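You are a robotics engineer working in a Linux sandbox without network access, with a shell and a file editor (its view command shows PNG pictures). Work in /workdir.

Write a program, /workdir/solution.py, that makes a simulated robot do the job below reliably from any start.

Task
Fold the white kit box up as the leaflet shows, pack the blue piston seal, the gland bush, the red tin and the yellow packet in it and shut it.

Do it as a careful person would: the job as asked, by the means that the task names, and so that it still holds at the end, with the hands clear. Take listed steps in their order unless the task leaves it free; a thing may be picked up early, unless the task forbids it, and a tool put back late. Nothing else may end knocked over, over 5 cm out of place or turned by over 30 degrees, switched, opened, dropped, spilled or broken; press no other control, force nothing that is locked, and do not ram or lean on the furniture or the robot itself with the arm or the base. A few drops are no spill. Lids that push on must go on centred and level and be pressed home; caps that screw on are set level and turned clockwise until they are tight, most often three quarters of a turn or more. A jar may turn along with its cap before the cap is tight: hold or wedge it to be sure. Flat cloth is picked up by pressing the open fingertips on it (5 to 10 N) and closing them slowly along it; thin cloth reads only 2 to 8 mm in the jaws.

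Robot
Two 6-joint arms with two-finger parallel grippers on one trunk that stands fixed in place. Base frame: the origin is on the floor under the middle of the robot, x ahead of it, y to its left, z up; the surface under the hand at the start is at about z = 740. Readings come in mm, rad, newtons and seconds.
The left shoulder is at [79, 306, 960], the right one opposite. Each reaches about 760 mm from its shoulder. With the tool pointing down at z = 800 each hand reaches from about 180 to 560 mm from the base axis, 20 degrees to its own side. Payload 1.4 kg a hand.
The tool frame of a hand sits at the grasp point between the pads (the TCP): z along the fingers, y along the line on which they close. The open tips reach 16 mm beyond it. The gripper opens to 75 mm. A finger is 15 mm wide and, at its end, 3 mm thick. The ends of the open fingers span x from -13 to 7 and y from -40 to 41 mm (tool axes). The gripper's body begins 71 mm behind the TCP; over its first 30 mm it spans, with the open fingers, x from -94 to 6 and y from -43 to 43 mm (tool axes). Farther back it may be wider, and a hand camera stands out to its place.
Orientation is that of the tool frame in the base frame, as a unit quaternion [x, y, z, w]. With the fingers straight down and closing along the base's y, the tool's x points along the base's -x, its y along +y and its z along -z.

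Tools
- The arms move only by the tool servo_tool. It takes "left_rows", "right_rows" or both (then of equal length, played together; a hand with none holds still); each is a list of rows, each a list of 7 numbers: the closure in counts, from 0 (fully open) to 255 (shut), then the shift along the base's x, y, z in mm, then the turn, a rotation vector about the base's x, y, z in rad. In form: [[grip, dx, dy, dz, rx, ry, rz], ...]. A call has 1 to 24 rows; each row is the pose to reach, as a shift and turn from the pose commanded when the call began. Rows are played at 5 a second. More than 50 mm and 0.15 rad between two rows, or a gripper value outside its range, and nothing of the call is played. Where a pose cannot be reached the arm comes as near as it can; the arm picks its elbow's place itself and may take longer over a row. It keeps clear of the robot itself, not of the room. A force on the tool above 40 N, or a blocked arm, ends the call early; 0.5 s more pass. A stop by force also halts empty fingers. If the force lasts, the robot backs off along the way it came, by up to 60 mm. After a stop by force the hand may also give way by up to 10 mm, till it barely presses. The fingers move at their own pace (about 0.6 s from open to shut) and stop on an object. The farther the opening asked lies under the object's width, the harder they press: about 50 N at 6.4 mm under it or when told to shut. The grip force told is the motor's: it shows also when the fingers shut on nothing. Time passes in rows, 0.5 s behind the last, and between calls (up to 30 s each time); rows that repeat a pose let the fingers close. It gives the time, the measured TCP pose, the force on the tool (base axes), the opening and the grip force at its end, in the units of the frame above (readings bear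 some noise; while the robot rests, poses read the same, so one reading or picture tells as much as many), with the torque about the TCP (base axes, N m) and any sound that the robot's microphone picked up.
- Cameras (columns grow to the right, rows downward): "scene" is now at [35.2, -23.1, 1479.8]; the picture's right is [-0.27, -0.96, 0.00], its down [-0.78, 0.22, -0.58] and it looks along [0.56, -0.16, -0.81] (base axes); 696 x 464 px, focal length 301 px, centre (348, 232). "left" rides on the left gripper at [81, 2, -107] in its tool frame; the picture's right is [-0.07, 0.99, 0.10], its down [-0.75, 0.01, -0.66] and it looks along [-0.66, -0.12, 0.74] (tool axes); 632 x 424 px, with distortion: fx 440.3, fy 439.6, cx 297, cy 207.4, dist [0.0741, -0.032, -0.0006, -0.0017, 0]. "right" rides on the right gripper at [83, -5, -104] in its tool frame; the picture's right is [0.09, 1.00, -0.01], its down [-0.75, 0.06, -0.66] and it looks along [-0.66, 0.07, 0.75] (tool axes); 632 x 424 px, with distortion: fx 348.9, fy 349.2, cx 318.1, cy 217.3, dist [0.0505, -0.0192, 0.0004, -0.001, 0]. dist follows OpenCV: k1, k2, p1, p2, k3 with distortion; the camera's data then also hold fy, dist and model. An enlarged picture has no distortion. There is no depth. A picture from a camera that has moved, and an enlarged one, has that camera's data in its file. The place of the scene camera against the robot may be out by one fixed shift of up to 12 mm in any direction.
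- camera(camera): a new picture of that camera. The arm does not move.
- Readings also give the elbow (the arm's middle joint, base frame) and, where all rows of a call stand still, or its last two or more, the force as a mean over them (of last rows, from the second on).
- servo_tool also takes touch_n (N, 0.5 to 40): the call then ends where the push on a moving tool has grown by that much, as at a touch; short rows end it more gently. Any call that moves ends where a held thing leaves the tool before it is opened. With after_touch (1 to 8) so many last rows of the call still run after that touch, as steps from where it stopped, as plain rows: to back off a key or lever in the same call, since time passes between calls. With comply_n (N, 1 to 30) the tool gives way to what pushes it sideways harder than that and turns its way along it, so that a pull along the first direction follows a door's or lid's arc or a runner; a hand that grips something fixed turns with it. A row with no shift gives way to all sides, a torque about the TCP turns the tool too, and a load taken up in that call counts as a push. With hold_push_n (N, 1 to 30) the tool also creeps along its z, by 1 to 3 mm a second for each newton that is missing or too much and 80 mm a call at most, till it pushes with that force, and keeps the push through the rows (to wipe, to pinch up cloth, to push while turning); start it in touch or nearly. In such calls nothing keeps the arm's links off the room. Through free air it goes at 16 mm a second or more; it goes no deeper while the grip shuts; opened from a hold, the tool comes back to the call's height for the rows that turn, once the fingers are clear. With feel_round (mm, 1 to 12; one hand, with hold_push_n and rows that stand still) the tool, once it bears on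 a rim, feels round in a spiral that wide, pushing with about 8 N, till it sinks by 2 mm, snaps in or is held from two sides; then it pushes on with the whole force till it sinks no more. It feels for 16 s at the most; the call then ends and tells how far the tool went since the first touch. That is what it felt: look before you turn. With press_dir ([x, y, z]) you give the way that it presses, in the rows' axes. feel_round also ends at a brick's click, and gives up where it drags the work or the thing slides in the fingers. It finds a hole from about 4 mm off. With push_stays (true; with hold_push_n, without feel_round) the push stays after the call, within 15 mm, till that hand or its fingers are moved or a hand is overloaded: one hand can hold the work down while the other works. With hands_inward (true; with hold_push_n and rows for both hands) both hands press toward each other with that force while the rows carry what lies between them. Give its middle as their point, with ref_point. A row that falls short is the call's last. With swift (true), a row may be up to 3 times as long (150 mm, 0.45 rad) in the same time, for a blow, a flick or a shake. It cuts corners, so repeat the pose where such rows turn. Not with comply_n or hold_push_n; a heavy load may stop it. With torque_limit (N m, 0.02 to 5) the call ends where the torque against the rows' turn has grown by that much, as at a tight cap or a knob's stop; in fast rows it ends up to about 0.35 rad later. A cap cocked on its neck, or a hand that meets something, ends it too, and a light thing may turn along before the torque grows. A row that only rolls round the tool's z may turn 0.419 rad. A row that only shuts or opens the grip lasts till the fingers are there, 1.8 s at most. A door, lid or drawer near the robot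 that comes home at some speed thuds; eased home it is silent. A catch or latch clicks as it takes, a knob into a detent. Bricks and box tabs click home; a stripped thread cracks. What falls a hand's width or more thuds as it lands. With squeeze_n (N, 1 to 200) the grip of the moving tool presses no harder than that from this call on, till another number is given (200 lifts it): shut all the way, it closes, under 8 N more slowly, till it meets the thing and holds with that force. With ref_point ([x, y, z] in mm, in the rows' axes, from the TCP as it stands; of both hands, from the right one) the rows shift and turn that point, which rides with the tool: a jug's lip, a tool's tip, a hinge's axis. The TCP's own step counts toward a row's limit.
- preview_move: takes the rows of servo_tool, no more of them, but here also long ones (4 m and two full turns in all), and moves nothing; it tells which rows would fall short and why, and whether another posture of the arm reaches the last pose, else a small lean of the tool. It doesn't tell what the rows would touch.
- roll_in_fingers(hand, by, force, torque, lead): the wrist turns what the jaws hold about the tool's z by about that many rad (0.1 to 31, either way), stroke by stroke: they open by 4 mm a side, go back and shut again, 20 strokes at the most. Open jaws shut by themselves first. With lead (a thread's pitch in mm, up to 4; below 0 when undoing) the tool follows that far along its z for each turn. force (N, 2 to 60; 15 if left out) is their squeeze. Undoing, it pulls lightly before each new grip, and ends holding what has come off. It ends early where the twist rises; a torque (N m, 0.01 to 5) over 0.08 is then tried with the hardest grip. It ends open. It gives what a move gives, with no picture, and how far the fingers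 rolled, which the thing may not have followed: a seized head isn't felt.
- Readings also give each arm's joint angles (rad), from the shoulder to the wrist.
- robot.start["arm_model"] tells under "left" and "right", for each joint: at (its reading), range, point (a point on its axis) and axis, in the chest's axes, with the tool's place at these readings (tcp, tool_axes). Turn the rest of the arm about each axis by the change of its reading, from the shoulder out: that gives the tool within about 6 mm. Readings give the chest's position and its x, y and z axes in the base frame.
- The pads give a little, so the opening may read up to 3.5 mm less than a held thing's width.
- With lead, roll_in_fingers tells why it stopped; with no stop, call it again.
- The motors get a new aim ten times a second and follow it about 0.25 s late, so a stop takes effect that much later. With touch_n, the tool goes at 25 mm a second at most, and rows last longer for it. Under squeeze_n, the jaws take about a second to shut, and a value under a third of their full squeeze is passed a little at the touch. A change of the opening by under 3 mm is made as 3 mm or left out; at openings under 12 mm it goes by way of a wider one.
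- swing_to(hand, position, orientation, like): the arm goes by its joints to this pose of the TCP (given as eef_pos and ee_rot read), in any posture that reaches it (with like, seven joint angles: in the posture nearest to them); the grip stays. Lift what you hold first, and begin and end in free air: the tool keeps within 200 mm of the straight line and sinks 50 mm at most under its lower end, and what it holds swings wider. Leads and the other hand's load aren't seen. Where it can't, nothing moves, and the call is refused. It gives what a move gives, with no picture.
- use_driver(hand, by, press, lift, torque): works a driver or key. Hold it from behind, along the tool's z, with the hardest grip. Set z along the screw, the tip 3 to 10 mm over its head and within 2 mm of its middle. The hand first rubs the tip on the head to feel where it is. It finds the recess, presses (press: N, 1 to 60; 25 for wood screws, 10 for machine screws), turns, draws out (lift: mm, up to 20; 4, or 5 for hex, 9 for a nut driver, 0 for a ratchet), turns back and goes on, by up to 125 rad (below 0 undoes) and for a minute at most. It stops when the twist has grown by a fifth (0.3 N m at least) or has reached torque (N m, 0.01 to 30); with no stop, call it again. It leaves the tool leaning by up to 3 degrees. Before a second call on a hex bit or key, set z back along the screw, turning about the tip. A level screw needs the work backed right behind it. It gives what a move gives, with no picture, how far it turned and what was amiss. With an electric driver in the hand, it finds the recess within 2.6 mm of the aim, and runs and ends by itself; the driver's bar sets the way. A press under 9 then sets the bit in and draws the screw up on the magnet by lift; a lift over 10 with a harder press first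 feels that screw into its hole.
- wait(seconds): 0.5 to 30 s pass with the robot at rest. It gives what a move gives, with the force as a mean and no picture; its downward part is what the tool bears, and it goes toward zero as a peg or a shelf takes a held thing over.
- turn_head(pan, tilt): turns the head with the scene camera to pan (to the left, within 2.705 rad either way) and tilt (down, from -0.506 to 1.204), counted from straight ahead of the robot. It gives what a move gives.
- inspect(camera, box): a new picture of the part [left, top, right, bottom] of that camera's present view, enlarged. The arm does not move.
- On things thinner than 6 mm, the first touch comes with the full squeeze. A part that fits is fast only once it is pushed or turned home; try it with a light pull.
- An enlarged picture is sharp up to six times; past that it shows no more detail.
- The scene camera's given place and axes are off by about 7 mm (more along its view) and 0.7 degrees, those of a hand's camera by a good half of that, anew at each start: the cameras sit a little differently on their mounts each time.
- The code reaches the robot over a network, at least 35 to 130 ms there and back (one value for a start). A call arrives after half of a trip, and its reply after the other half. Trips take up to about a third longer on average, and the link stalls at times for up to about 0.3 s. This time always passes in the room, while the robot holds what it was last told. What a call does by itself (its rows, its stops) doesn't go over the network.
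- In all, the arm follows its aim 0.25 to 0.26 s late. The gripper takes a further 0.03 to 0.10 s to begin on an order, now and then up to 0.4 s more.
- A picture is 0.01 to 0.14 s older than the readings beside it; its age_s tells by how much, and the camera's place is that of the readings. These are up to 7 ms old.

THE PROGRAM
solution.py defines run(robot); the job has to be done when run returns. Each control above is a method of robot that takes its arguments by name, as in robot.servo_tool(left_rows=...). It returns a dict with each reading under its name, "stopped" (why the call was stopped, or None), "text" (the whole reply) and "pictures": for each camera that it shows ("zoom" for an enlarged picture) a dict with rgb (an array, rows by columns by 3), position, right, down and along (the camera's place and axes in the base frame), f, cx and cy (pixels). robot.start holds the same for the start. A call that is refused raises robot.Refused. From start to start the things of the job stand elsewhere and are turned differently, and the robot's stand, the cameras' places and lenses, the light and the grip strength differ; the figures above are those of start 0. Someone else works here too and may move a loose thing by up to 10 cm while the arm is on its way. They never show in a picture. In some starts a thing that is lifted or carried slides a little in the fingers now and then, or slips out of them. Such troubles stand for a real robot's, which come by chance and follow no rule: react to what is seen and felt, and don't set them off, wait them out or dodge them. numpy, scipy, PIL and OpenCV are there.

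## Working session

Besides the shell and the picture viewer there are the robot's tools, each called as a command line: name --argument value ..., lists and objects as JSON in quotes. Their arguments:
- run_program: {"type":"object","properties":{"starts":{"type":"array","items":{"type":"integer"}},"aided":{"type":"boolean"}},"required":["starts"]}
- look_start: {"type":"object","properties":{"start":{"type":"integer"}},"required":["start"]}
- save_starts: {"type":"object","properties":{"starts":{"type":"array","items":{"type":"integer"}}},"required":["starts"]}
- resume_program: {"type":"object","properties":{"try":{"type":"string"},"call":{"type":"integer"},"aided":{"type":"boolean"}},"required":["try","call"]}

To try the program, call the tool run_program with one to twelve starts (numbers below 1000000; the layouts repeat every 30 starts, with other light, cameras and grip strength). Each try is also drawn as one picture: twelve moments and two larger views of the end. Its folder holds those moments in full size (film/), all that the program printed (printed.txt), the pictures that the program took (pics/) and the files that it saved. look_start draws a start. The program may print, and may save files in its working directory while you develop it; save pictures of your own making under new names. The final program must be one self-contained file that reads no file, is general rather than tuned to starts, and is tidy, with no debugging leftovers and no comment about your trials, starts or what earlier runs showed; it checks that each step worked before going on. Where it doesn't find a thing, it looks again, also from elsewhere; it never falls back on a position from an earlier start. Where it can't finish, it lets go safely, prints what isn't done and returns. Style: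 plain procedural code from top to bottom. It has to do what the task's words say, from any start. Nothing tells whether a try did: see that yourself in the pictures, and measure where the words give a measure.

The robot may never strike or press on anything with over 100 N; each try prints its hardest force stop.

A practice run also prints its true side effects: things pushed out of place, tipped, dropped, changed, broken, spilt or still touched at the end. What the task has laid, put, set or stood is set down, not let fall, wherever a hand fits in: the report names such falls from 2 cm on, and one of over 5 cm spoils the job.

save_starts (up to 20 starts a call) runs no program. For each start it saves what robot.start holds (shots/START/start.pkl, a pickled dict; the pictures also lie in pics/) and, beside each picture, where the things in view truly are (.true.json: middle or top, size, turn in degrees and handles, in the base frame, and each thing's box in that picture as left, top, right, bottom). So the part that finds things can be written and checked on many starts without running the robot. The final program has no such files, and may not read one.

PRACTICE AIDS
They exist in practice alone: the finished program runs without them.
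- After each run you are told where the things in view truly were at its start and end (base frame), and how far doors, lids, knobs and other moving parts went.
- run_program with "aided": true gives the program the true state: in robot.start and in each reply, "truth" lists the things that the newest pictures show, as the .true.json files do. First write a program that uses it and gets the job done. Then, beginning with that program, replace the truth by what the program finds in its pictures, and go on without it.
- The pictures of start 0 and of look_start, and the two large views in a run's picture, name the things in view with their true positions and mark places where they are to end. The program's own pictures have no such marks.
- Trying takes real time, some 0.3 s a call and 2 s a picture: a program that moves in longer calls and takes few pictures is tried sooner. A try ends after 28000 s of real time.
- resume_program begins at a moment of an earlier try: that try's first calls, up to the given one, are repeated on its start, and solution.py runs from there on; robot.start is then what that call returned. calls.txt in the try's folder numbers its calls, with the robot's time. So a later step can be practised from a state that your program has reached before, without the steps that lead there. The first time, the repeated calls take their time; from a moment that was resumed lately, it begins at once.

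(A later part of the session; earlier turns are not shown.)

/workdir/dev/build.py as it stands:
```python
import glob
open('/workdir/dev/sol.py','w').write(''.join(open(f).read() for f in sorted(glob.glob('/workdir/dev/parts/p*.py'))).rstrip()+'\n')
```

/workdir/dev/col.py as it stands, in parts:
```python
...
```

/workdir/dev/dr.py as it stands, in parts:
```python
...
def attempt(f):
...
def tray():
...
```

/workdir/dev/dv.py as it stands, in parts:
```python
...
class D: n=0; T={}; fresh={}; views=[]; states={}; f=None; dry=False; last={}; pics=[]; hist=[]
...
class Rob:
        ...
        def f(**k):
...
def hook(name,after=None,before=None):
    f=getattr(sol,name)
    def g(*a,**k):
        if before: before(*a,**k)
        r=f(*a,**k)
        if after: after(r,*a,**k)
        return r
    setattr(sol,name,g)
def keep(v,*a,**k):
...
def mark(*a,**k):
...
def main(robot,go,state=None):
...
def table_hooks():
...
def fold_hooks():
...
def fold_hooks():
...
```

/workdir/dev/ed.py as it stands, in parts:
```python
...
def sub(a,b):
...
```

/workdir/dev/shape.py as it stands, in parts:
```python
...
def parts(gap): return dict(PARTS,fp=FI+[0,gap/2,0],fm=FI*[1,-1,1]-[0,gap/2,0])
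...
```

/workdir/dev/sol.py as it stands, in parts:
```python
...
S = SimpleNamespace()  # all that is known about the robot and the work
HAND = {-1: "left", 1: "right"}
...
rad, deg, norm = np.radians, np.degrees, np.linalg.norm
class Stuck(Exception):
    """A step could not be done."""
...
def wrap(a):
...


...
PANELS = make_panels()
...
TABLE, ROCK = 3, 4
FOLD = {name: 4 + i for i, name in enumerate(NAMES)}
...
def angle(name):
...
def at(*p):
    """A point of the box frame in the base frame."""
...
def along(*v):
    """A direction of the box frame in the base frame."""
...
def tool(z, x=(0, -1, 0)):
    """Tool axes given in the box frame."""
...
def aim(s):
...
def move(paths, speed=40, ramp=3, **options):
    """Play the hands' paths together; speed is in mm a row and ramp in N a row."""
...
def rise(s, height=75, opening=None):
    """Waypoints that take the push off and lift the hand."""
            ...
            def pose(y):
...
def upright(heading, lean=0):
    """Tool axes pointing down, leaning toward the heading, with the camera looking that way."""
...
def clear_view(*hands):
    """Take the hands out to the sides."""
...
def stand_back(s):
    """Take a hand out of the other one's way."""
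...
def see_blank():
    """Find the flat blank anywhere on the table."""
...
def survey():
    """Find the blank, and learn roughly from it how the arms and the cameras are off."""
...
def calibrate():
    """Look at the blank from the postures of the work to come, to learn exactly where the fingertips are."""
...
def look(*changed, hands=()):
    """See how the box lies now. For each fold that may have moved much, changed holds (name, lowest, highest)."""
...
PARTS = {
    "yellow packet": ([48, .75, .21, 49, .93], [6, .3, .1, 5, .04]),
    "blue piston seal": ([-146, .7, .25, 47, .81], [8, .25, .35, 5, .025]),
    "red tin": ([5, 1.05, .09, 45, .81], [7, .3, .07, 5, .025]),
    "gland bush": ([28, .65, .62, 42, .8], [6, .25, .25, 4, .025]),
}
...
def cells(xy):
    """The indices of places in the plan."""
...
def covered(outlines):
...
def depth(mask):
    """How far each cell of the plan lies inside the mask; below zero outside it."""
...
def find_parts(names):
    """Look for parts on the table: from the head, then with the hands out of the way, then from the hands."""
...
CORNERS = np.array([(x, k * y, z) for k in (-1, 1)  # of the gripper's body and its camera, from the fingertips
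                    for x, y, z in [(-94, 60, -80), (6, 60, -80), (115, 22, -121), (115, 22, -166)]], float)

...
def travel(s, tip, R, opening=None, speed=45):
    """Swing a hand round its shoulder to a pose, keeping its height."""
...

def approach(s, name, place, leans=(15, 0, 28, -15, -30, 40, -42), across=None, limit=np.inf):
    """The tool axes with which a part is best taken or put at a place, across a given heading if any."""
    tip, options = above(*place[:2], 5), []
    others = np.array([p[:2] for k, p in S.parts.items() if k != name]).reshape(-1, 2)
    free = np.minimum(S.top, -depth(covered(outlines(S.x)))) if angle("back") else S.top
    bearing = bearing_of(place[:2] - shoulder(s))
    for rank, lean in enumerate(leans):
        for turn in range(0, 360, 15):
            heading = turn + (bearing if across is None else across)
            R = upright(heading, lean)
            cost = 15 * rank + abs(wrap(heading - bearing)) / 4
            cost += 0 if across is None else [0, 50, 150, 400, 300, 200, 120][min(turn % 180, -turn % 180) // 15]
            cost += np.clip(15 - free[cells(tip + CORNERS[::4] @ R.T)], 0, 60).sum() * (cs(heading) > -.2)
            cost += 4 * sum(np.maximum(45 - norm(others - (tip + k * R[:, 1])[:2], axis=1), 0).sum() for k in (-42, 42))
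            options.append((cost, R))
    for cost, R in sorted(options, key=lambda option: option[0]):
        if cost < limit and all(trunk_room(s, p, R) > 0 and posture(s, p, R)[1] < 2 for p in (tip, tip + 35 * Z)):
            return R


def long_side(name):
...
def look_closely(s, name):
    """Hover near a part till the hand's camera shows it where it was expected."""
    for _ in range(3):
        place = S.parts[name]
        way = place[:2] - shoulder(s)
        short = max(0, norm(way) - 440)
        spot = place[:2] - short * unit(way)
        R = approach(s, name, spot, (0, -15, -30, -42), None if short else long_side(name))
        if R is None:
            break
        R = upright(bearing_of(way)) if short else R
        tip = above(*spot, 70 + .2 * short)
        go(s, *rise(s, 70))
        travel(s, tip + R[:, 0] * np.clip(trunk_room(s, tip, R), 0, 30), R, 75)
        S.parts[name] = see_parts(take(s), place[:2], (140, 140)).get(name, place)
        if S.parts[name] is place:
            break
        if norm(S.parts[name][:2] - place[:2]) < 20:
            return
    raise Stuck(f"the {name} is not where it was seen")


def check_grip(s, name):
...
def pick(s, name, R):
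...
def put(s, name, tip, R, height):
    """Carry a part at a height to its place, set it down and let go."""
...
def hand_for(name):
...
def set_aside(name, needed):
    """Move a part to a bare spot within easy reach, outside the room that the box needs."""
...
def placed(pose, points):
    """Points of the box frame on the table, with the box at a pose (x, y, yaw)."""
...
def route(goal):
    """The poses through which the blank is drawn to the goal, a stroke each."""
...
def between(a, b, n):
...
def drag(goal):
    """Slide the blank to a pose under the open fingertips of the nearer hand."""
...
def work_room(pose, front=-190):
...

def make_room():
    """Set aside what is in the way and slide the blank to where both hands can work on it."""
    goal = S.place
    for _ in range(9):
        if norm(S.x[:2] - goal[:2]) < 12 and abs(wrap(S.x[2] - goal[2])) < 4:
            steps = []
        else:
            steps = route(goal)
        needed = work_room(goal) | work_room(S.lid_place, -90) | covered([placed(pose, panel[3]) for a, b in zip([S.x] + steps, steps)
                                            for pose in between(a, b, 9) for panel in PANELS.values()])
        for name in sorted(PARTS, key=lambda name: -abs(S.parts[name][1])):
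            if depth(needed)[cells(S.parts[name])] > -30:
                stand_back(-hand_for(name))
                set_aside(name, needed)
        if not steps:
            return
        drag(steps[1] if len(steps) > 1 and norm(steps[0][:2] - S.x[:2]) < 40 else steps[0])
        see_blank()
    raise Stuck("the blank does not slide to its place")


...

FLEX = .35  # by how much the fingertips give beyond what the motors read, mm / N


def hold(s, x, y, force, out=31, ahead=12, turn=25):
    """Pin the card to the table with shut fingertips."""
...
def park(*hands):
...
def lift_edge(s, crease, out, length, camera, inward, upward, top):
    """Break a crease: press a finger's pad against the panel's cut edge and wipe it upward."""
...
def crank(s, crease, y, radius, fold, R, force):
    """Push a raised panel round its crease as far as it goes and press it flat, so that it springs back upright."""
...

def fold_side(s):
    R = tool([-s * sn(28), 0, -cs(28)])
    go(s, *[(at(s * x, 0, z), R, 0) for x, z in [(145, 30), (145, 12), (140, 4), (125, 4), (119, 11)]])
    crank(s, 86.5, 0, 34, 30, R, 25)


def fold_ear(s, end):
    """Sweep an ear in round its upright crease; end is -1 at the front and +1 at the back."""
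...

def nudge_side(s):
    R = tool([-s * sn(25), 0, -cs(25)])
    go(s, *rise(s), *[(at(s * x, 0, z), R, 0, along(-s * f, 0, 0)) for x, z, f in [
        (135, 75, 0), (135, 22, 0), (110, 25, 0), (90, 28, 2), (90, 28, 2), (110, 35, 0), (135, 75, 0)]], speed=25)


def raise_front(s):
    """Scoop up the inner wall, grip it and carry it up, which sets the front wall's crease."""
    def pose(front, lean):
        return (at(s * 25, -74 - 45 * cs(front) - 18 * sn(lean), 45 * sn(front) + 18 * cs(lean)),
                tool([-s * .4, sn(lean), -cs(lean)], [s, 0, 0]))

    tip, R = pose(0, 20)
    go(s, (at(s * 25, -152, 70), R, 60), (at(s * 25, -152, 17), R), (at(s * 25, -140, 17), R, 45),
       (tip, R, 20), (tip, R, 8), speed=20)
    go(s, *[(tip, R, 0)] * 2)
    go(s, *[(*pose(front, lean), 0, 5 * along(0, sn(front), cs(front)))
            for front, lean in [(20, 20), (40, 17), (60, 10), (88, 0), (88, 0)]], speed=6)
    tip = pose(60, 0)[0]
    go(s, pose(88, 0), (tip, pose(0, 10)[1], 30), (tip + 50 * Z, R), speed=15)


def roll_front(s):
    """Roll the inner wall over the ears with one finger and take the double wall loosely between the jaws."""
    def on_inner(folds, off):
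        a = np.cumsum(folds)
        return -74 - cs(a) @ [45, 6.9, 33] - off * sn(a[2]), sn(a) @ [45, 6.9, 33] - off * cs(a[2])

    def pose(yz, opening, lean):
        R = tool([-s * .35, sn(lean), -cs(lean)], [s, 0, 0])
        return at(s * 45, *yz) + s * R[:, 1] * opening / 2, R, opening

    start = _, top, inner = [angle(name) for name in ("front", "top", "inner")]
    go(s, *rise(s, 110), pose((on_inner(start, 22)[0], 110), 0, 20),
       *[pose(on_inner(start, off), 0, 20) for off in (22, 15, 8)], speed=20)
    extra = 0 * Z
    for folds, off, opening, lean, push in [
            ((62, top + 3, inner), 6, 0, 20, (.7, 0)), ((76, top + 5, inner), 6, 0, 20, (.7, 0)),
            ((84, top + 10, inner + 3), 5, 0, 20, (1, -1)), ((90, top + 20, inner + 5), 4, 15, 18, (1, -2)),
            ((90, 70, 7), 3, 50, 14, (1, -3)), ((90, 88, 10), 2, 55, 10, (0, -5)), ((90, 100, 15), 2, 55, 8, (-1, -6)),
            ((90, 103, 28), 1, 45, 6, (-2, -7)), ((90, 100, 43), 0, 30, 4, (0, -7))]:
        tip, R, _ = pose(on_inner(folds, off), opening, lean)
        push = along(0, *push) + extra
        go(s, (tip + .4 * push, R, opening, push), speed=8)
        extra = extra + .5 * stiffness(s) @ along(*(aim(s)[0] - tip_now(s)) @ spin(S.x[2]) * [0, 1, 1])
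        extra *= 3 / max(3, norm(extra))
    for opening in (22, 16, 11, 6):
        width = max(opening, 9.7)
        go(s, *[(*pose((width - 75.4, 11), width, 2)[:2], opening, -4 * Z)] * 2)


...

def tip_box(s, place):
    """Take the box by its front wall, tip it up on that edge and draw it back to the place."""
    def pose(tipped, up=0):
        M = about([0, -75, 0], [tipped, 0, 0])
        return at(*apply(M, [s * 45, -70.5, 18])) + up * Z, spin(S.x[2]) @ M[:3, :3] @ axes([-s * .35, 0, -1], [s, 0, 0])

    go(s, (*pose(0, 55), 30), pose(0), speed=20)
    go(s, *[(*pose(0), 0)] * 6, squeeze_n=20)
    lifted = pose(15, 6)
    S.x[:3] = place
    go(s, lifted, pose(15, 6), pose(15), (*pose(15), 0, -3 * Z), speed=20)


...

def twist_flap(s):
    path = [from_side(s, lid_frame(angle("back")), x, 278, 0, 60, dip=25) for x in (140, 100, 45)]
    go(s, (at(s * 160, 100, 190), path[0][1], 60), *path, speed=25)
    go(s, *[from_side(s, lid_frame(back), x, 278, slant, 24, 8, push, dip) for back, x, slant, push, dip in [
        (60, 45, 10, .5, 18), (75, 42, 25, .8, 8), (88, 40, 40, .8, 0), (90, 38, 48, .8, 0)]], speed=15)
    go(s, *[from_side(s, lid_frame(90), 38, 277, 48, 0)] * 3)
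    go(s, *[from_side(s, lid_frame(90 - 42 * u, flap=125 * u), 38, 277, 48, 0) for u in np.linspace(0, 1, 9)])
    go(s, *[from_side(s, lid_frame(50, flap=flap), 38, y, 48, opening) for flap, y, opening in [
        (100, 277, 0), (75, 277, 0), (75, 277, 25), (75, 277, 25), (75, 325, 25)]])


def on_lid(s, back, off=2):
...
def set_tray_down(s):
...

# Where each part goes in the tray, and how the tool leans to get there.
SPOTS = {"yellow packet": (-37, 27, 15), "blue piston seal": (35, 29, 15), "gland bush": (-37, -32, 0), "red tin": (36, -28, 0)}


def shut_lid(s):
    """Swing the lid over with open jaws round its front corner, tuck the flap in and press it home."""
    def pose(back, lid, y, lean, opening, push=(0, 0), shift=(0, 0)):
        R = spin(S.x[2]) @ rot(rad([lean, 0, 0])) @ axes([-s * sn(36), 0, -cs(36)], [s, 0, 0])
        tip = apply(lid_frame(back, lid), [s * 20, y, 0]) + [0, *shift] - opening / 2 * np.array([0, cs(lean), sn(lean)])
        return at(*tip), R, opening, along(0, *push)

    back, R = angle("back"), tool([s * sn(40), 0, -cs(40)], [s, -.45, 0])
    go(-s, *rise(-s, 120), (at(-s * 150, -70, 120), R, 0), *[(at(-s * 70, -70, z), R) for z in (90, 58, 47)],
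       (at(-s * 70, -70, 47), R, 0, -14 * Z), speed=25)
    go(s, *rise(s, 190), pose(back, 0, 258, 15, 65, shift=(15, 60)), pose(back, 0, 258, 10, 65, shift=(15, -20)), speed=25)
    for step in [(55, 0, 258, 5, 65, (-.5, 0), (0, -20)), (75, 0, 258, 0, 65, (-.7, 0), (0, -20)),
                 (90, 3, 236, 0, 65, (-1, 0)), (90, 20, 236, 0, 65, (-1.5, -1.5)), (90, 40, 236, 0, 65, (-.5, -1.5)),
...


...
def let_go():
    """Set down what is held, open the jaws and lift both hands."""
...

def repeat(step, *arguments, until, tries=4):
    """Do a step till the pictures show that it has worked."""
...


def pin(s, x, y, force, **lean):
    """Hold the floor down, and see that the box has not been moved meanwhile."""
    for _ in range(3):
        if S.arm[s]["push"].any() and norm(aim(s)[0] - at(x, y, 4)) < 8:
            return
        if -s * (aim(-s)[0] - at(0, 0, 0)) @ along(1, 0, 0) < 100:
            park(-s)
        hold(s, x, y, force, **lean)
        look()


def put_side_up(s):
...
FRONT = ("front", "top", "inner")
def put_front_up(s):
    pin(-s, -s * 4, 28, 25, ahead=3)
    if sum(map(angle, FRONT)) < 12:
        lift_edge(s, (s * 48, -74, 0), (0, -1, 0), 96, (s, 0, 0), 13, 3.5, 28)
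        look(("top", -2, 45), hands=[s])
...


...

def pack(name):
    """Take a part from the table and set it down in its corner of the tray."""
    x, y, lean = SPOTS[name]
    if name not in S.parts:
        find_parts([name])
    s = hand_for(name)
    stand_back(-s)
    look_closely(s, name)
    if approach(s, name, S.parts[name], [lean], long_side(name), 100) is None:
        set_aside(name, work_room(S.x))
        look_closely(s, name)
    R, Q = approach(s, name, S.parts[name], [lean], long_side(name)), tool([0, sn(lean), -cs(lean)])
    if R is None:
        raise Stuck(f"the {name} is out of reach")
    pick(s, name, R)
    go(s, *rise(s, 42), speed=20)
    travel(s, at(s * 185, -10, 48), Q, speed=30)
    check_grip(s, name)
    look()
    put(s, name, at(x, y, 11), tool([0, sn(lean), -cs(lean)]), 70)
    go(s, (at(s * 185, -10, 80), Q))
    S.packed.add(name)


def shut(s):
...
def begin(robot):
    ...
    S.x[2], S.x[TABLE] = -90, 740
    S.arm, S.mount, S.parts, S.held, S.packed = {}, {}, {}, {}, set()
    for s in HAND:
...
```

```bash
cd /workdir && cat dev/dr.py /tmp/t2.py dev/lay.py dev/vv.py; ls runs | tail -5; ls runs/063_start5
```

```text
"""dry runs of the new lib"""
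import sys,pickle,traceback; sys.path.insert(0,'/workdir/dev')
import numpy as np, sol
from sol import *
from col import armcloud,adist,sub,body
np.set_printoptions(precision=1,suppress=True,linewidth=220)
W=[]
def oldm(s): m=S.model[s]; return dict(at=m['at'],pt=m['point'],ax=m['axis'],tcp=m['tcp'],R=m['R'])
def check(rows,every=3):
    tag=[x.name for x in traceback.extract_stack() if x.filename.endswith('sol.py') and x.name not in('go','move')][-1:]
    for i in sorted(set(range(0,len(rows),every))|{len(rows)-1}):
        st=rows[i]; qc={s:a['q']+tip_jacobian(s,a['q'])@a['push']/STIFFNESS for s,a in st.items()}
        C=[[armcloud(oldm(s),q[s],st[s]['gap']) for s in HAND] for q in ({s:st[s]['q'] for s in HAND},qc)]; ks=['w1','w5','w6','cam','fore']
        for kind,lim,v in [('real',15,adist(*C[0])),('cmd',18,adist(sub(C[1][0],ks),sub(C[1][1],ks))),('body',24,min(body(c) for c in C[1])),('low',30,min((round((c[0][:,2]-c[1])[c[2]==k].min()-S.x[3]),k) for c in C[0] for k in('cam','body','w5'))),
            ('joint',1,min((round(deg(np.minimum(qc[s]-S.model[s]['range'][0],S.model[s]['range'][1]-qc[s]))[j]),s,j) for s in HAND for j in range(6)))]:
            if v[0]<lim: W.append((''.join(tag),kind,v,i))
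def report():
    B={}
    for t,k,v,i in W: B[t,k]=min(B.get((t,k),v+(i,)),v+(i,))
    W.clear(); return ' ; '.join('%s %s %s'%(t,k,','.join(map(str,v))) for (t,k),v in B.items())
class Fake:
    def __init__(s): s.start=pickle.load(open('/workdir/shots/16/start.pkl','rb')); s.t=0
    def __getattr__(s,k):
        def f(**a):
            s.t+=.7+.2*len(a.get('left_rows',a.get('right_rows',[]))); return dict(s.start,stopped=None,text='')
        return f
_plan=sol.plan; _rj=sol.read_joints
def cplan(*a):
    r=_plan(*a); check(r); return r
def setup():
    sol.read_joints=_rj; sol.begin(Fake()); sol.read_joints=lambda s:S.arm[s]['q']; sol.plan=cplan
def attempt(f):
    try: f()
    except Stuck as e: W.append(([x.name for x in traceback.extract_tb(e.__traceback__) if x.name not in('go','move','plan','cplan')][-1],'IK',(str(e)[4:],),0))
    return report()
def front_lift(s): lift_edge(s,(s*48,-74,0),(0,-1,0),96,(s,0,0),13,3.5,28)
def tray():
    for s in (-1,1):
        hold(-s,-s*15,0,28); lift_edge(s,(s*86.5,0,0),(s,0,0),44.5,(0,-1,0),15,6.5,40); fold_side(s)
        if s<0: park(1)
    for s in (1,-1):
        hold(-s,-s*33,-15,16,turn=0); fold_ear(s,-1); fold_ear(s,1); nudge_side(s); park(-1)
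def front(s=-1):
    hold(-s,-s*4,28,25,ahead=3); front_lift(s); raise_front(s); S.x[[FOLD['front'],FOLD['top']]]=43,25; roll_front(s); latch_front(s)
def lid(s=1):
    S.x[FOLD['back']]=35; go(-s,(at(-s*45,-70,90),tool([s*.35,0,-1],[-s,0,0]))); tip_box(-s,S.x[:3]); raise_lid(s); twist_wings(s); hold(s,s*32,-15,20,30,5,70); twist_flap(-s)
def wings():
    S.x[FOLD['back']]=35; S.x[ROCK]=33
    lay_lid(1); fold_wing(-1); let_lid_up(1); park(1); lay_lid(-1); fold_wing(1); let_lid_up(-1); park(-1); set_tray_down(1)
def shut(s=-1): S.x[FOLD['back']]=35; shut_lid(s)
def test(f,pose):
    setup(); S.x[:3]=pose; sol.plan=_plan
    try: park(-1,1)
    except Stuck: return 'park'
    sol.plan=cplan; return attempt(f)
import sys,time; sys.path.insert(0,'/workdir/dev')
from dr import *
sol.take=lambda *a:None; sol.look=lambda *a,**k:None; sol.check_grip=lambda *a:None
sol.see_parts=lambda *a:{k:v.copy() for k,v in S.parts.items()}
def packing():
    S.x[FOLD['back']]=35; S.top=np.full(PLAN.shape[:2],200.); S.parts=dict(zip(PARTS,np.array([[195,356,40.],[628,-249,0],[211,-367,0],[187,499,0]])))
    for k in SPOTS: pack(k)
    sol.shut(-1)
for f,x in [(tray,430),(front,430),(lid,352),(wings,340),(packing,335)]:
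    for y,w in [(0,-90),(-60,-90),(0,-81),(0,-99)]: print(f.__name__,y,w,test(f,(x,y,w)))
import sys; sys.path.insert(0,'/workdir/dev')
import json,glob,pickle,numpy as np,cv2,sol
from sol import *
from mont import mont
def things(n):
    T={}
    for f in glob.glob(f'/workdir/shots/{n}/pics/*.true.json'):
        for t in json.load(open(f))['things']: T[t['name']]=t
    return T
class R: pass
def start(n):
    r=R(); r.start=pickle.load(open(f'/workdir/shots/{n}/start.pkl','rb')); sol.begin(r)
    v=dict(r.start['pictures']['scene']); v.update(side=0,axes=picture_axes(v),balls=np.vstack([arm_balls(k) for k in HAND])); return v
if __name__=='__main__':
    ims=[]
    for n in range(30):
        v=start(n); rgb,sh=plan_view(v,PLAN,2); im=rgb.astype(np.uint8)
        for k,t in things(n).items():
            if 'kit box' in k or 'centre' not in t: continue
            c=t['centre']; cv2.circle(im,(int((c[1]+680)/4),int((c[0]-100)/4)),9,(255,0,255),1)
        ims.append(im[::-1,::-1])
    mont(ims,5,labels=list(range(30)),s=1.0)
import sys; sys.path.insert(0,'/workdir/dev')
import dv,cv2
from mont import mont
a=sys.argv[1:]; V=dv.load(int(a[0]),a[1]); ns=a[2].split(',')
P=[(n,v) for n in ns for v in V if v['n']==int(n.rstrip('r'))]
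mont([v['rgb'] if n[-1]=='r' else dv.draw(v) for n,v in P],int(a[3]) if len(a)>3 else 3,s=float(a[4]) if len(a)>4 else .8,labels=['%s %.2f'%(n,v.get('share',0)) for n,v in P])
062_start19
062_start24
062_start4
063_start24
063_start5
calls.txt
film
film.png
hist.pkl
log.txt
looks.pkl
pics
printed.txt
solution.py
states.pkl
views.pkl
```

View /workdir/start0/pics/000_scene.png

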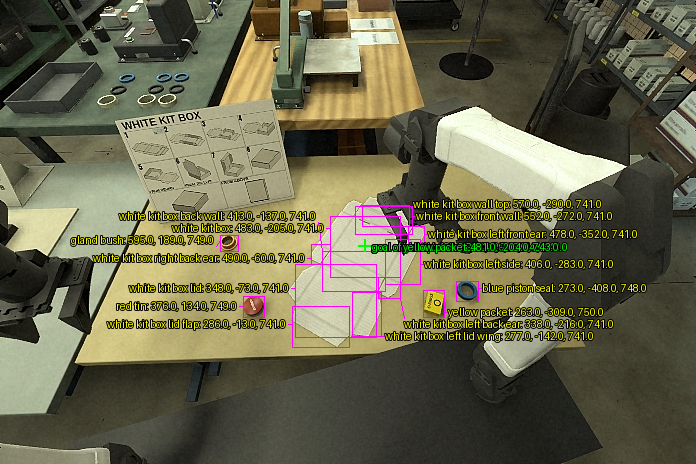

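```bash
cd /workdir && cat dev/col.py | head -60; cat runs/063_start5/log.txt | tail -40
```

```text
from shape import *
import shape
PA={k:v[::3] for k,v in PARTS.items()}; F0=FI[::4]
def armcloud(m,q,gap):
    p,R,P,A,F=fk(m,q,True); d=dict(PA,fp=F0+[0,gap/2,0],fm=F0*[1,-1,1]-[0,gap/2,0]); out=[(k,v@R.T+p,0) for k,v in d.items()]
    w1=F[3][0]@(m['tcp']+m['R']@[-44,0,-240])+F[3][1]; w2=p+R@[-44,0,-166]; z=unit(w2-w1); x=np.cross(A[3],z)
    out+=[('fore',np.linspace(P[2],w1,8),38),('w1',[w1+15*z],53),('w5',[w1-60*x+77*z],38),('w6',[w2+57*R[:,2]],44)]
    return np.vstack([o[1] for o in out]),np.concatenate([[o[2]]*len(o[1]) for o in out]),np.array(sum([[o[0]]*len(o[1]) for o in out],[]))
def adist(a,b):
    best=(1e9,)
    for r in np.unique(b[1]):
        j=np.where(b[1]==r)[0]; d,i=cKDTree(b[0][j]).query(a[0]); d=d-r-a[1]; k=d.argmin(); best=min(best,(round(d[k]),str(a[2][k]),str(b[2][j[i[k]]])))
    return best
def sub(a,ks):
    j=np.isin(a[2],ks); return a[0][j],a[1][j],a[2][j]
def body(a):
    P=a[0]; d=np.hypot(np.maximum(P[:,0]-145,0),np.maximum(P[:,2]-870,0))
    d=np.minimum(d,np.hypot(np.maximum(np.hypot(P[:,0]-79,abs(P[:,1])-306)-70,0),np.maximum(P[:,2]-990,0)))-a[1]; d[a[2]=='fore']=999
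    return round(d.min()),str(a[2][d.argmin()])
5 place [430.   0. -90.] [('y', [-6.0, -7.0], 2.3), ('b', [-7.0, -6.0], 0.9), ('r', [-4.0, -6.0], 0.9), ('g', [-13.0, -9.0], 2.1)]
22 drag [430.   0. -90.]
24 blank 0.94 [426.6   5.8 -89.3]
24 make_room t31 [-1.4 -4.2 -0.3  7. ]
44 calibrate t53 [ 0.3 -2.6 -0.3  1.9]
46 look t58 0.94 [ 0.1 -2.6 -0.3]
51 look t66 0.96 [ 0.3 -2.8 -0.3] L5/5
56 look t75 0.86 [ 0.5 -3.  -0.3] L46/46
74 look t94 0.84 [-0.5 -3.  -0.3] L89/89 LF2/-38! LB-38/-38
77 look t104 0.92 [-0.5 -2.6 -0.3]
82 look t113 0.88 [-0.3 -2.6 -0.3] R42/42
98 look t132 0.77 [ 0.  -2.5 -0.3] R86/86 RF-37/-37 RB-33/-37
100 look t138 0.85 [-0.2 -2.8 -0.3]
111 look t165 0.80 [ 0.3 -2.2 -0.3] R87/86 RF92/90 RB89/89
114 look t172 0.80 [-0.1 -2.4 -0.3]
125 look t200 0.61 [ 0.5 -2.9 -0.3] L95/90 LF95/90 LB86/89
127 look t206 0.67 [ 0.5 -2.9 -0.3]
133 look t217 0.66 [ 0.9 -3.2  0.6] T23/21
STOP 134 stopped in row 10 (left hand): the held thing left the tool; the commanded pose is now the measured one
140 look t230 0.50 [ 2.6 -2.4  0.5] F42/41 T23/24
STOP 153 stopped in row 2 (left hand): the held thing left the tool; the commanded pose is now the measured one
155 roll_front t252 [430, 10, -90, 0] L90 R88 LF90 RF90 LB89 RB89 F90 T71 I109 | l e[-3 -2 -3] F[ 0  0 -3] g9
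NOTE 157 heard: click, click
163 look t266 0.66 [ 0.2 -3.2  0. ] F89/89 T98/84! I91/95
166 tip_box t275 [334, 7, -90, 13] T84 I97 | l e[-6 -8 -2] F[ 1  2 -6] g9
171 raise_lid t289 [338, 8, -89, 0] B83 RW7 | r e[ 8  1 -9] F[-2 -2  1] g20
180 twist_wings t316 [327, -10, -82, 0] B32 LW52 RW61 | r e[ 6 -1 -7] F[ 0 -1  2] g25
182 look t316 0.74 [ 1.  -3.2  0.6] B30/32 LW90/52! RW63/61
184 look t322 0.87 [ 0.8 -2.6  0.5] L96/90
189 twist_flap t339 [327, -10, -82, 0] B36 Lid4 Fl63 | r e[ 4 -2 -5] F[-1  0  1] g25
192 look t344 0.83 [ 0.4 -2.9  0.4] L96/90 B36/36 Fl64/?
PRINT the box is not to be seen
PRINT the box is not to be seen
PRINT the box is not to be seen
260 look t476 0.55 [-18.2  -6.   -0.3] L97/90 B38/32 rock35/32
276 look t497 0.57 [-17.7  -6.   -0.1] L97/90 LW92/94 Fl57/63 rock35/32
282 look t514 0.55 [-15.1  -4.9  -0.1] L98/90 rock34/32
295 look t531 0.60 [-14.4  -4.8  -0.2] L98/90 RW94/93 rock33/32
302 look t550 0.77 [ 1.2 -2.6 -0.3] L96/90 F100/89
302 end real801 t550 [327, -9, -81, 0] B34 Lid0 LW94 RW93
```

```bash
cd /workdir && cat > /tmp/e.py <<'E'
import sys; sys.path.insert(0,'/workdir/dev')
from ed import *
sub("for x, y, z in [(-94, 60, -80), (6, 60, -80), (115, 22, -121), (115, 22, -166)]], float)","for x, y, z in [(-94, 60, -80), (6, 60, -80), (115, 22, -121), (115, 22, -166), (7, 42, 0)]], float)")
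sub("CORNERS[::4]","CORNERS[::5]")
sub("(15, 0, 28, -15, -30, 40, -42)","(15, 0, 28, -15, -27, 40, -36)")
sub("(0, -15, -30, -42)","(0, -15, -27, -36)")
sub('''# Where each part goes in the tray, and how the tool leans to get there.
SPOTS = {"yellow packet": (-37, 27, 15), "blue piston seal": (35, 29, 15), "gland bush": (-37, -32, 0), "red tin": (36, -28, 0)}''',
'''# Where each part goes in the tray, and how the tool leans and is turned to get there.
SPOTS = {"yellow packet": (-37, 27, 15, 0), "blue piston seal": (35, 29, 15, 0),
         "gland bush": (-37, -30, 0, 22), "red tin": (36, -28, 0, 22)}''')
put('''
def pack(name):
    """Take a part from the table and set it down in its corner of the tray."""
    x, y, lean, turn = SPOTS[name]
    if name not in S.parts:
        find_parts([name])
    s = hand_for(name)
    stand_back(-s)
    look_closely(s, name)
    if approach(s, name, S.parts[name], [lean], long_side(name), 100) is None:
        set_aside(name, work_room(S.x))
        look_closely(s, name)
    R, Q = approach(s, name, S.parts[name], [lean], long_side(name)), upright(S.x[2] + 90 + s * turn, lean)
    if R is None:
        raise Stuck(f"the {name} is out of reach")
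    pick(s, name, R)
    go(s, *rise(s, 42), speed=20)
    travel(s, at(s * 185, -10, 48), Q, speed=30)
    check_grip(s, name)
    look()
    put(s, name, at(x, y, 11), upright(S.x[2] + 90 + s * turn, lean), 70)
    go(s, (at(s * 185, -10, 80), Q))
    S.packed.add(name)
''')
E
python3 /tmp/e.py; sed -i 's/^for f,x in .*/for f,x in [(packing,330)]:/' /tmp/t2.py; python3 /tmp/t2.py
cat > solution.py <<'E'
import sys; sys.path.insert(0,'/workdir/dev')
import sol,dv
from dv import *
def run(robot): main(robot,go,('063_start5',302))
def go():
    table_hooks(); fold_hooks(); D.fix=True
    S.packed=set(); S.x[sol.FOLD['front']]=89.5; S.x[sol.FOLD['side',-1]]=90
    for k in sol.SPOTS: sol.pack(k); mark()
    sol.shut(-1)
E
```

```text
packing 0 -90 pick low 23,body,0 ; put low 23,body,0
packing -60 -90 pick low 23,body,0 ; put low 23,body,0
packing 0 -81 pick low 23,body,0 ; put low 23,body,0 ; travel body 6,cam,7 ; put body 6,cam,0
packing 0 -99 pick low 23,body,0 ; put low 23,body,0 ; travel body 6,cam,7 ; put body 6,cam,0
```

resume_program --try "063_start5" --call 302 --aided true

```text
start 5: the program ran to its end; ended at 721 s after 117 calls; force stops 0; side effects: none; picture: runs/064_start5/film.png
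truly, at the start (base frame, mm): white kit box middle [364.0, -9.0, 742.0], turned -87.0 degrees; blue piston seal middle [398.0, -228.0, 748.0], turned -38.0 degrees; white kit box inside top [365.0, -9.0, 743.0], turned -87.0 degrees; gland bush middle [378.0, 236.0, 749.0], turned 70.0 degrees; red tin middle [339.0, -319.0, 749.0], turned -112.0 degrees; yellow packet middle [260.0, 240.0, 750.0], turned 56.0 degrees; white kit box left side middle [359.0, 100.0, 742.0], turned to 0.0 degrees (shut 90.0, open 0.0); white kit box right side middle [369.0, -118.0, 742.0], turned to 0.0 degrees (shut 90.0, open 0.0); white kit box right front ear middle [270.0, -122.0, 742.0], turned to -0.0 degrees (shut 90.0, open 0.0); white kit box left back ear middle [455.0, 104.0, 742.0], turned to 0.0 degrees (shut 90.0, open 0.0); white kit box left front ear middle [260.0, 96.0, 742.0], turned to -0.0 degrees (shut 90.0, open 0.0); white kit box right back ear middle [465.0, -113.0, 742.0], turned to 0.0 degrees (shut 90.0, open 0.0); white kit box front wall middle [267.0, -13.0, 742.0], turned to -0.0 degrees (shut 90.0, open 0.0); white kit box back wall middle [460.0, -4.0, 742.0], turned to -0.0 degrees (shut 90.0, open 0.0); white kit box left lid wing middle [550.0, 99.0, 742.0], turned to 0.0 degrees (shut 90.0, open 0.0); white kit box wall top middle [241.0, -14.0, 742.0], turned to -0.0 degrees (shut 90.0, open 0.0)
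truly, at the end (base frame, mm): white kit box middle [320.0, -7.0, 742.0], turned -80.0 degrees; white kit box inside top [322.0, -6.0, 743.0], turned -80.0 degrees; white kit box left side middle [305.0, 79.0, 764.0], turned to 89.5 degrees (shut 90.0, open 0.0); white kit box left lid wing middle [309.0, 74.0, 766.0], turned to 93.3 degrees (shut 90.0, open 0.0); white kit box right side middle [335.0, -92.0, 764.0], turned to 89.5 degrees (shut 90.0, open 0.0); white kit box right lid wing middle [337.0, -86.0, 766.0], turned to 92.6 degrees (shut 90.0, open 0.0); white kit box left front ear middle [240.0, 38.0, 765.0], turned to 89.6 degrees (shut 90.0, open 0.0); white kit box right front ear middle [260.0, -76.0, 765.0], turned to 89.6 degrees (shut 90.0, open 0.0); white kit box lid middle [325.0, -6.0, 783.0], turned to 93.5 degrees (shut 90.0, open 0.0); white kit box wall top middle [250.0, -19.0, 787.0], turned to 84.4 degrees (shut 90.0, open 0.0); white kit box lid flap middle [257.0, -18.0, 762.0], turned to 86.5 degrees (shut 90.0, open 0.0); white kit box inner wall middle [254.0, -18.0, 765.0], turned to 94.7 degrees (shut 90.0, open 0.0); white kit box front wall middle [247.0, -19.0, 764.0], turned to 89.4 degrees (shut 90.0, open 0.0); white kit box back wall middle [393.0, 6.0, 764.0], turned to 89.3 degrees (shut 90.0, open 0.0)
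truly, parts that move: white kit box left side turns from 90 (shut) to 0 (open) degrees: 0 at the start, 0 to 160.9 on the way, 89.5 at the end; white kit box right side turns from 90 (shut) to 0 (open) degrees: 0 at the start, 0 to 160.6 on the way, 89.5 at the end; white kit box right front ear turns from 90 (shut) to 0 (open) degrees: -0 at the start, -74 to 172 on the way, 89.6 at the end; white kit box left back ear turns from 90 (shut) to 0 (open) degrees: 0 at the start, -78.1 to 172 on the way, 89.5 at the end; white kit box left front ear turns from 90 (shut) to 0 (open) degrees: -0 at the start, -78.1 to 172 on the way, 89.6 at the end; white kit box right back ear turns from 90 (shut) to 0 (open) degrees: 0 at the start, -74 to 172 on the way, 90 at the end; white kit box front wall turns from 90 (shut) to 0 (open) degrees: -0 at the start, -0 to 90.6 on the way, 89.4 at the end; white kit box back wall turns from 90 (shut) to 0 (open) degrees: -0 at the start, -0.8 to 90.5 on the way, 89.3 at the end
```

```bash
cd /workdir && cat runs/064_start5/log.txt
```

```text
307 close y [6.4 3.7] [56.31, 48.2, 0.82, 0.25, 41.26, 0.97, 2.55]
312 pick t566 [327, -9, -81, 0] L90 R89 LF90 RF90 LB88 RB89 F89 T83 I96 B34 LW94 RW93 Fl63 | l e[-2 -2  1] F[ 0  0 -1] g42
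315 look t570 0.83 [ 1.2 -2.6 -0.3]
321 put [ 349.3   29.  -171.3] [346.  36.   1.]
330 close b [ 20.6 -11.9] [90.0, -149.74, 0.53, 0.22, 50.0, 0.8, 1.1]
335 pick t597 [327, -9, -81, 0]  | r e[ 0 -5 -1] F[0 1 0] g50
338 look t600 0.80 [ 1.3 -2.4 -0.3]
345 put [ 362.2  -41.6 -171.3] [358. -42. -34.]
351 close g [10.6  6.2] [180.0, 28.36, 0.49, 0.71, 40.0, 0.81, 1.02]
356 pick t625 [327, -9, -81, 0]  | l e[-1 -5 -3] F[0 0 2] g37
359 look t628 0.82 [ 1.4 -2.4 -0.3]
366 put [293.1  20.7 166.7] [294.  24.  69.]
372 close r [7.5 5. ] [90.0, 2.41, 1.16, 0.22, 45.0, 0.81, 1.91]
377 pick t653 [327, -9, -81, 0]  | r e[-2 -5 -1] F[0 1 1] g45
380 look t657 0.80 [ 1.4 -2.4 -0.3]
387 put [ 306.2  -51.2 -149.3] [304. -50. -77.]
391 look t668 0.73 [ 1.5 -2.2 -0.3] B33/34
415 shut_lid t718 [320, -7, -80, 0] RB91 B90 Lid94 Fl86 | l e[-1  3 -2] F[ 0 -1  1] g65
419 look t721 0.65 [ 0.8 -1.6  0.7] B89/? Lid94/94
419 end real208 t721 [320, -7, -80, 0] 
```

View /workdir/runs/064_start5/film.png

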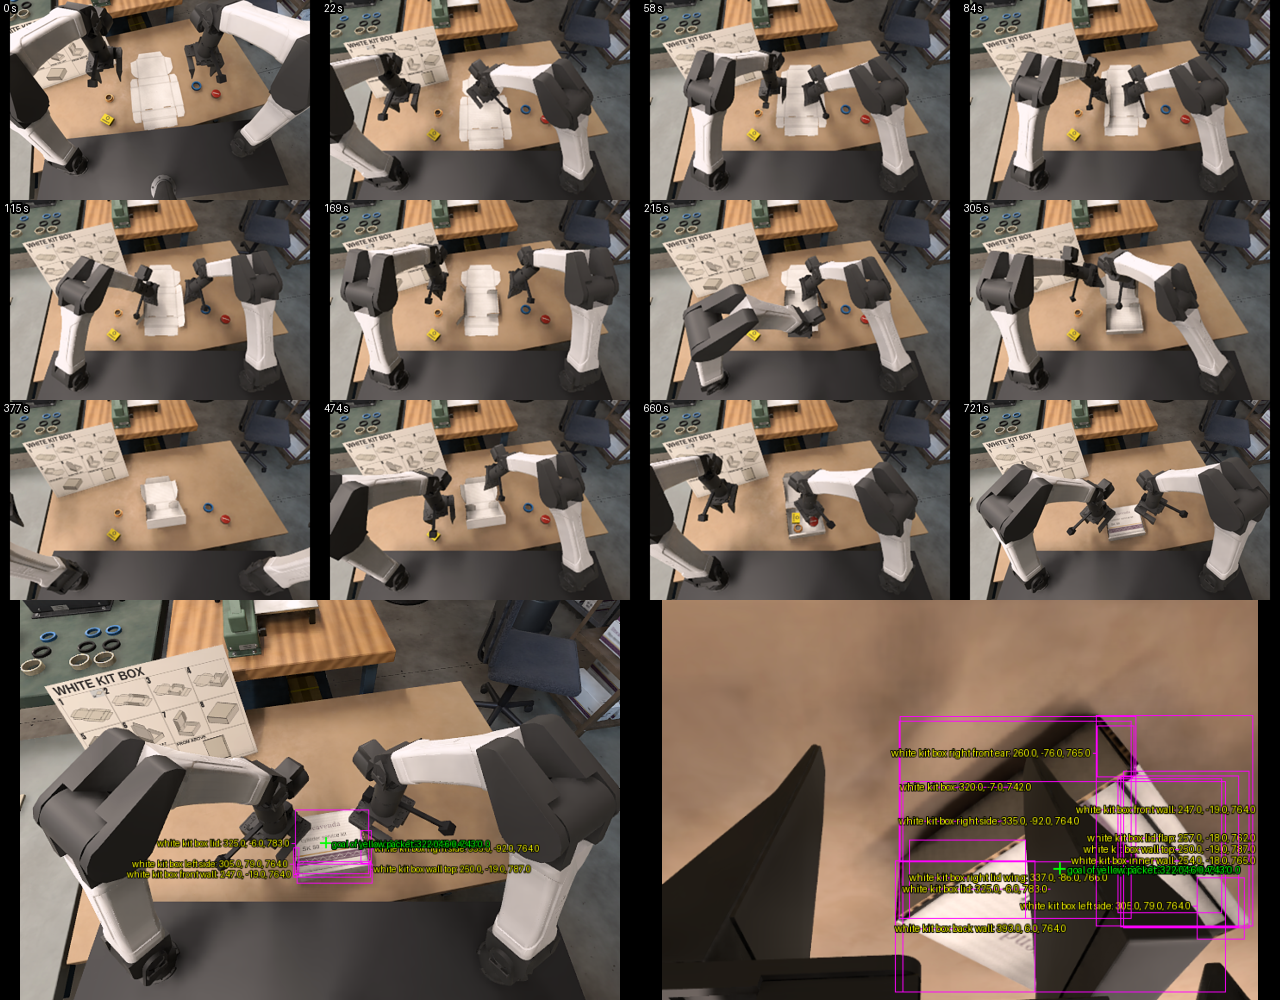

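```bash
cd /workdir && python3 - <<'E'
import re
s=open('dev/parts/p8.py').read()
head=s[:s.index('def repeat(')]
new=head+'''def attempt(action, *arguments):
    """Do an action and tell whether it ran to its end; if not, let go, so that it can be tried again."""
    try:
        action(*arguments)
        return True
    except (Stuck, S.robot.Refused) as trouble:
        print(f"{action.__name__}: {trouble}")
        let_go()
        return False


def make_room():
    """Set aside what is in the way and slide the blank to where both hands can work on it."""
    for _ in range(14):
        there = norm(S.x[:2] - S.place[:2]) < 12 and abs(wrap(S.x[2] - S.place[2])) < 4
        if not attempt(advance_blank, [] if there else route(S.place)):
            clear_view(-1, 1)
            see_blank()
            find_parts(PARTS)
        elif there:
            return
    raise Stuck("the blank does not slide to its place")


def put_side_up(s):
    side = "side", s
    for _ in range(8):
        if angle(side) < 11:
            attempt(lift_side, s)
            look((side, -2, 60), hands=[s])
        else:
            attempt(fold_side, s)
            look((side, 10, 130), (("front ear", s), -70, 30), (("back ear", s), -70, 30), hands=[s])
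        if angle(side) > 74:
            return
    raise Stuck(f"the {HAND[s]} side does not stay up")


def turn_ears_in(s):
    ears = ("front ear", s), ("back ear", s)
    for _ in range(4):
        attempt(fold_ears, s)
        look((("side", s), 55, 115), *[(ear, 0, 150) for ear in ears], hands=[s])
        if min(map(angle, ears)) > 74:
            return
    raise Stuck(f"the {HAND[s]} ears do not stay in")


def put_front_up(s):
    for _ in range(8):
        if sum(map(angle, FRONT)) < 12:
            attempt(lift_front, s)
            look(("top", -2, 45), hands=[s])
        else:
            attempt(raise_front, s)
            look(("front", 0, 80), ("top", 0, 50), hands=[s])
        if angle("front") > 28:
            return
    raise Stuck("the front wall does not stay up")


def lock_front(s):
    for _ in range(1):
        if attempt(roll_front, s):
            attempt(latch_front, s)
        go(s, *rise(s, 80), (at(s * 110, -70, 80), aim(s)[1]), speed=20)
        look(("front", 60, 120), ("top", 50, 120), ("inner", 60, 120), hands=HAND)
        if sum(map(angle, FRONT)) > 255:
            S.x[[FOLD[name] for name in FRONT]] = 89.5, 83, 97
            S.x[[FOLD[name, k] for name in ("side", "front ear") for k in HAND]] = 89.5
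            return
    raise Stuck("the front wall's tabs do not click home")


def put_lid_up(s):
    for _ in range(1):
        attempt(tip_box, -s) and attempt(raise_lid, s) and attempt(twist_wings, s)
        look(("back", 10, 60), (("wing", -1), 0, 100), (("wing", 1), 0, 100), hands=HAND)
        if min(angle(("wing", k)) for k in HAND) > 25:
            return
    raise Stuck("the lid does not come up")


def bend_flap(s):
    for _ in range(4):
        attempt(twist_flap, s)
        look(("back", 10, 60), ("flap", 0, 120), hands=[s])
        if angle("flap") > 50:
            return
    raise Stuck("the lid's flap does not stay bent")


def stand_wing_up(s):
    for _ in range(4):
        park(s)
        if attempt(lay_lid, -s):
            look(("floor", angle("back") - 15, angle("back") + 10))
            attempt(fold_wing, s)
            look((("wing", s), 30, 130), hands=[s])
            attempt(let_lid_up, -s)
        if angle(("wing", s)) > 80:
            return
    raise Stuck(f"the lid's {HAND[s]} wing does not stay up")


def fold_box():
    for s in (-1, 1):
        put_side_up(s)
    for s in (1, -1):
        turn_ears_in(s)
    put_front_up(-1)
    lock_front(-1)
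    put_lid_up(1)
    bend_flap(1)
    for s in (-1, 1):
        stand_wing_up(s)
    park(-1)
    set_tray_down(1)
    S.x[ROCK] = 0
    park(1)
    look(("back", 10, 60), hands=HAND)


def pack(name):
    for _ in range(5):
        if attempt(carry_in, name):
            return
        clear_view(-1, 1)
        look()
        find_parts([name])
    raise Stuck(f"the {name} cannot be brought into the box")


def shut_box(s):
    for _ in range(1):
        look(("back", 15, 60), hands=HAND)
        attempt(shut_lid, s)
        S.x[FOLD["flap"]] = 86
        move({k: rise(k, 130) + [(at(k * 150, -20, z), tool(-Z, [k, -1, 0]), 75) for z in (130, 50)] for k in HAND})
        look(("back", 60, 100), ("lid", 30, 105), hands=HAND)
        if angle("back") + angle("lid") > 174:
            return
    raise Stuck("the lid does not stay shut")
'''
open('dev/parts/p8.py','w').write(new)
E
cat > /tmp/e.py <<'E'
import sys; sys.path.insert(0,'/workdir/dev')
from ed import *
import re
s=open('/workdir/dev/parts/p4.py').read()
s=s[:s.index('def make_room(')]+'''def advance_blank(steps):
    """Clear the blank's way through these poses and the room for folding it, then make the first stroke."""
    swept = [placed(pose, panel[3]) for a, b in zip([S.x] + steps, steps) for pose in between(a, b, 9)
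             for panel in PANELS.values()]
    needed = work_room(S.place) | work_room(S.lid_place, -90) | covered(swept)
    for name in sorted(PARTS, key=lambda name: -abs(S.parts[name][1])):
        if depth(needed)[cells(S.parts[name])] > -30:
            stand_back(-hand_for(name))
            set_aside(name, needed)
    if steps:
        drag(steps[1] if len(steps) > 1 and norm(steps[0][:2] - S.x[:2]) < 40 else steps[0])
        see_blank()
'''
open('/workdir/dev/parts/p4.py','w').write(s)
sub('''FLEX = .35  # by how much the fingertips give beyond what the motors read, mm / N
''','''FRONT = ("front", "top", "inner")  # the panels of the double front wall
''')
put('''
def pin(s, x, y, force, **lean):
    """Hold the floor down, and see that the box has not been moved meanwhile."""
    for _ in range(3):
        if S.arm[s]["push"].any() and norm(aim(s)[0] - at(x, y, 4)) < 8:
            return
        if -s * (aim(-s)[0] - at(0, 0, 0)) @ along(1, 0, 0) < 100:
            park(-s)
        hold(s, x, y, force, **lean)
        look()
''',after='park')
put('''
def lift_side(s):
    pin(-s, -s * 15, 0, 28)
    lift_edge(s, (s * 86.5, 0, 0), (s, 0, 0), 44.5, (0, -1, 0), 15, 6.5, 40)
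''',after='crank')
sub('''def fold_side(s):
''','''def fold_side(s):
    pin(-s, -s * 15, 0, 28)
''')
sub('''    crank(s, 86.5, 0, 34, 30, R, 25)
''','''    crank(s, 86.5, 0, 34, 30, R, 25)
    park(s)
''')
sub('''def nudge_side(s):
''','''def fold_ears(s):
    """Fold in the ears of a side that still stand out, and push the side upright again."""
    pin(-s, -s * 33, -15, 16, turn=0)
    for end, name in [(-1, "front ear"), (1, "back ear")]:
        if angle((name, s)) < 74:
            fold_ear(s, end)
''')
put('''
def lift_front(s):
    pin(-s, -s * 4, 28, 25, ahead=3)
    lift_edge(s, (s * 48, -74, 0), (0, -1, 0), 96, (s, 0, 0), 13, 3.5, 28)
''',after='fold_ears')
sub('''    tip, R = pose(0, 20)
''','''    pin(-s, -s * 4, 28, 25, ahead=3)
    tip, R = pose(0, 20)
''')
sub('''    start = _, top, inner = [angle(name) for name in ("front", "top", "inner")]
''','''    pin(-s, -s * 4, 28, 25, ahead=3)
    start = _, top, inner = [angle(name) for name in FRONT]
''')
sub('def tip_box(s, place):','def tip_box(s):')
sub('draw it back to the place."""','draw it back till the lid is in reach."""')
sub('S.x[:3] = place\n','S.x[:3] = S.lid_place\n')
sub('''def twist_flap(s):
''','''def twist_flap(s):
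    pin(-s, -s * 32, -15, 20, out=30, ahead=5, turn=70)
''')
sub('''(75, 325, 25)]])
''','''(75, 325, 25)]])
    go(s, (aim(s)[0] + along(s * 120, -30, 0), aim(s)[1]), (at(s * 200, 60, 170), tool([-s * .5, 0, -1])))
''')
sub('''def shut_lid(s):''','''def carry_in(name):
    """Take a part from the table and set it down in its corner of the tray."""
    x, y, lean, turn = SPOTS[name]
    s = hand_for(name)
    stand_back(-s)
    look_closely(s, name)
    if approach(s, name, S.parts[name], [lean], long_side(name), 100) is None:
        set_aside(name, work_room(S.x))
        look_closely(s, name)
    R, Q = approach(s, name, S.parts[name], [lean], long_side(name)), upright(S.x[2] + 90 + s * turn, lean)
    if R is None:
        raise Stuck(f"the {name} is out of reach")
    pick(s, name, R)
    go(s, *rise(s, 42), speed=20)
    travel(s, at(s * 185, -10, 48), Q, speed=30)
    check_grip(s, name)
    look()
    put(s, name, at(x, y, 11), upright(S.x[2] + 90 + s * turn, lean), 70)
    go(s, (at(s * 185, -10, 80), Q))


def shut_lid(s):''')
sub("S.arm, S.mount, S.parts, S.held, S.packed = {}, {}, {}, {}, set()","S.arm, S.mount, S.parts, S.held = {}, {}, {}, {}")
put('''
def run(robot):
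    begin(robot)
    left_to_do = ["fold the box", *[f"pack the {name}" for name in SPOTS], "shut the box"]
    try:
        survey()
        make_room()
        calibrate()
        fold_box()
        left_to_do.pop(0)
        for name in SPOTS:
            pack(name)
            left_to_do.pop(0)
        shut_box(-1)
        print("The box is folded, packed and shut.")
    except (Stuck, robot.Refused) as trouble:
        print(f"Gave up because {trouble}. Not done: {', '.join(left_to_do)}.")
        let_go()
    attempt(clear_view, -1, 1)
''',after='begin')
E
python3 /tmp/e.py; python3 -m pyflakes dev/sol.py 2>/dev/null; python3 -c "import sys; sys.path.insert(0,'dev'); import sol"
python3 - <<'E'
s=open('/workdir/dev/dv.py').read()
s=s.replace("    setattr(sol,name,g)","    g.__name__=f.__name__; setattr(sol,name,g)")
open('/workdir/dev/dv.py','w').write(s)
E
cat > dev/full.py <<'E'
import sys; sys.path.insert(0,'/workdir/dev')
import sol,dv
from dv import *
def run(robot): main(robot,go)
def go():
    table_hooks(); fold_hooks(); sol.run(S.robot)
E
cp dev/full.py solution.py
```

```text
(no output)
```

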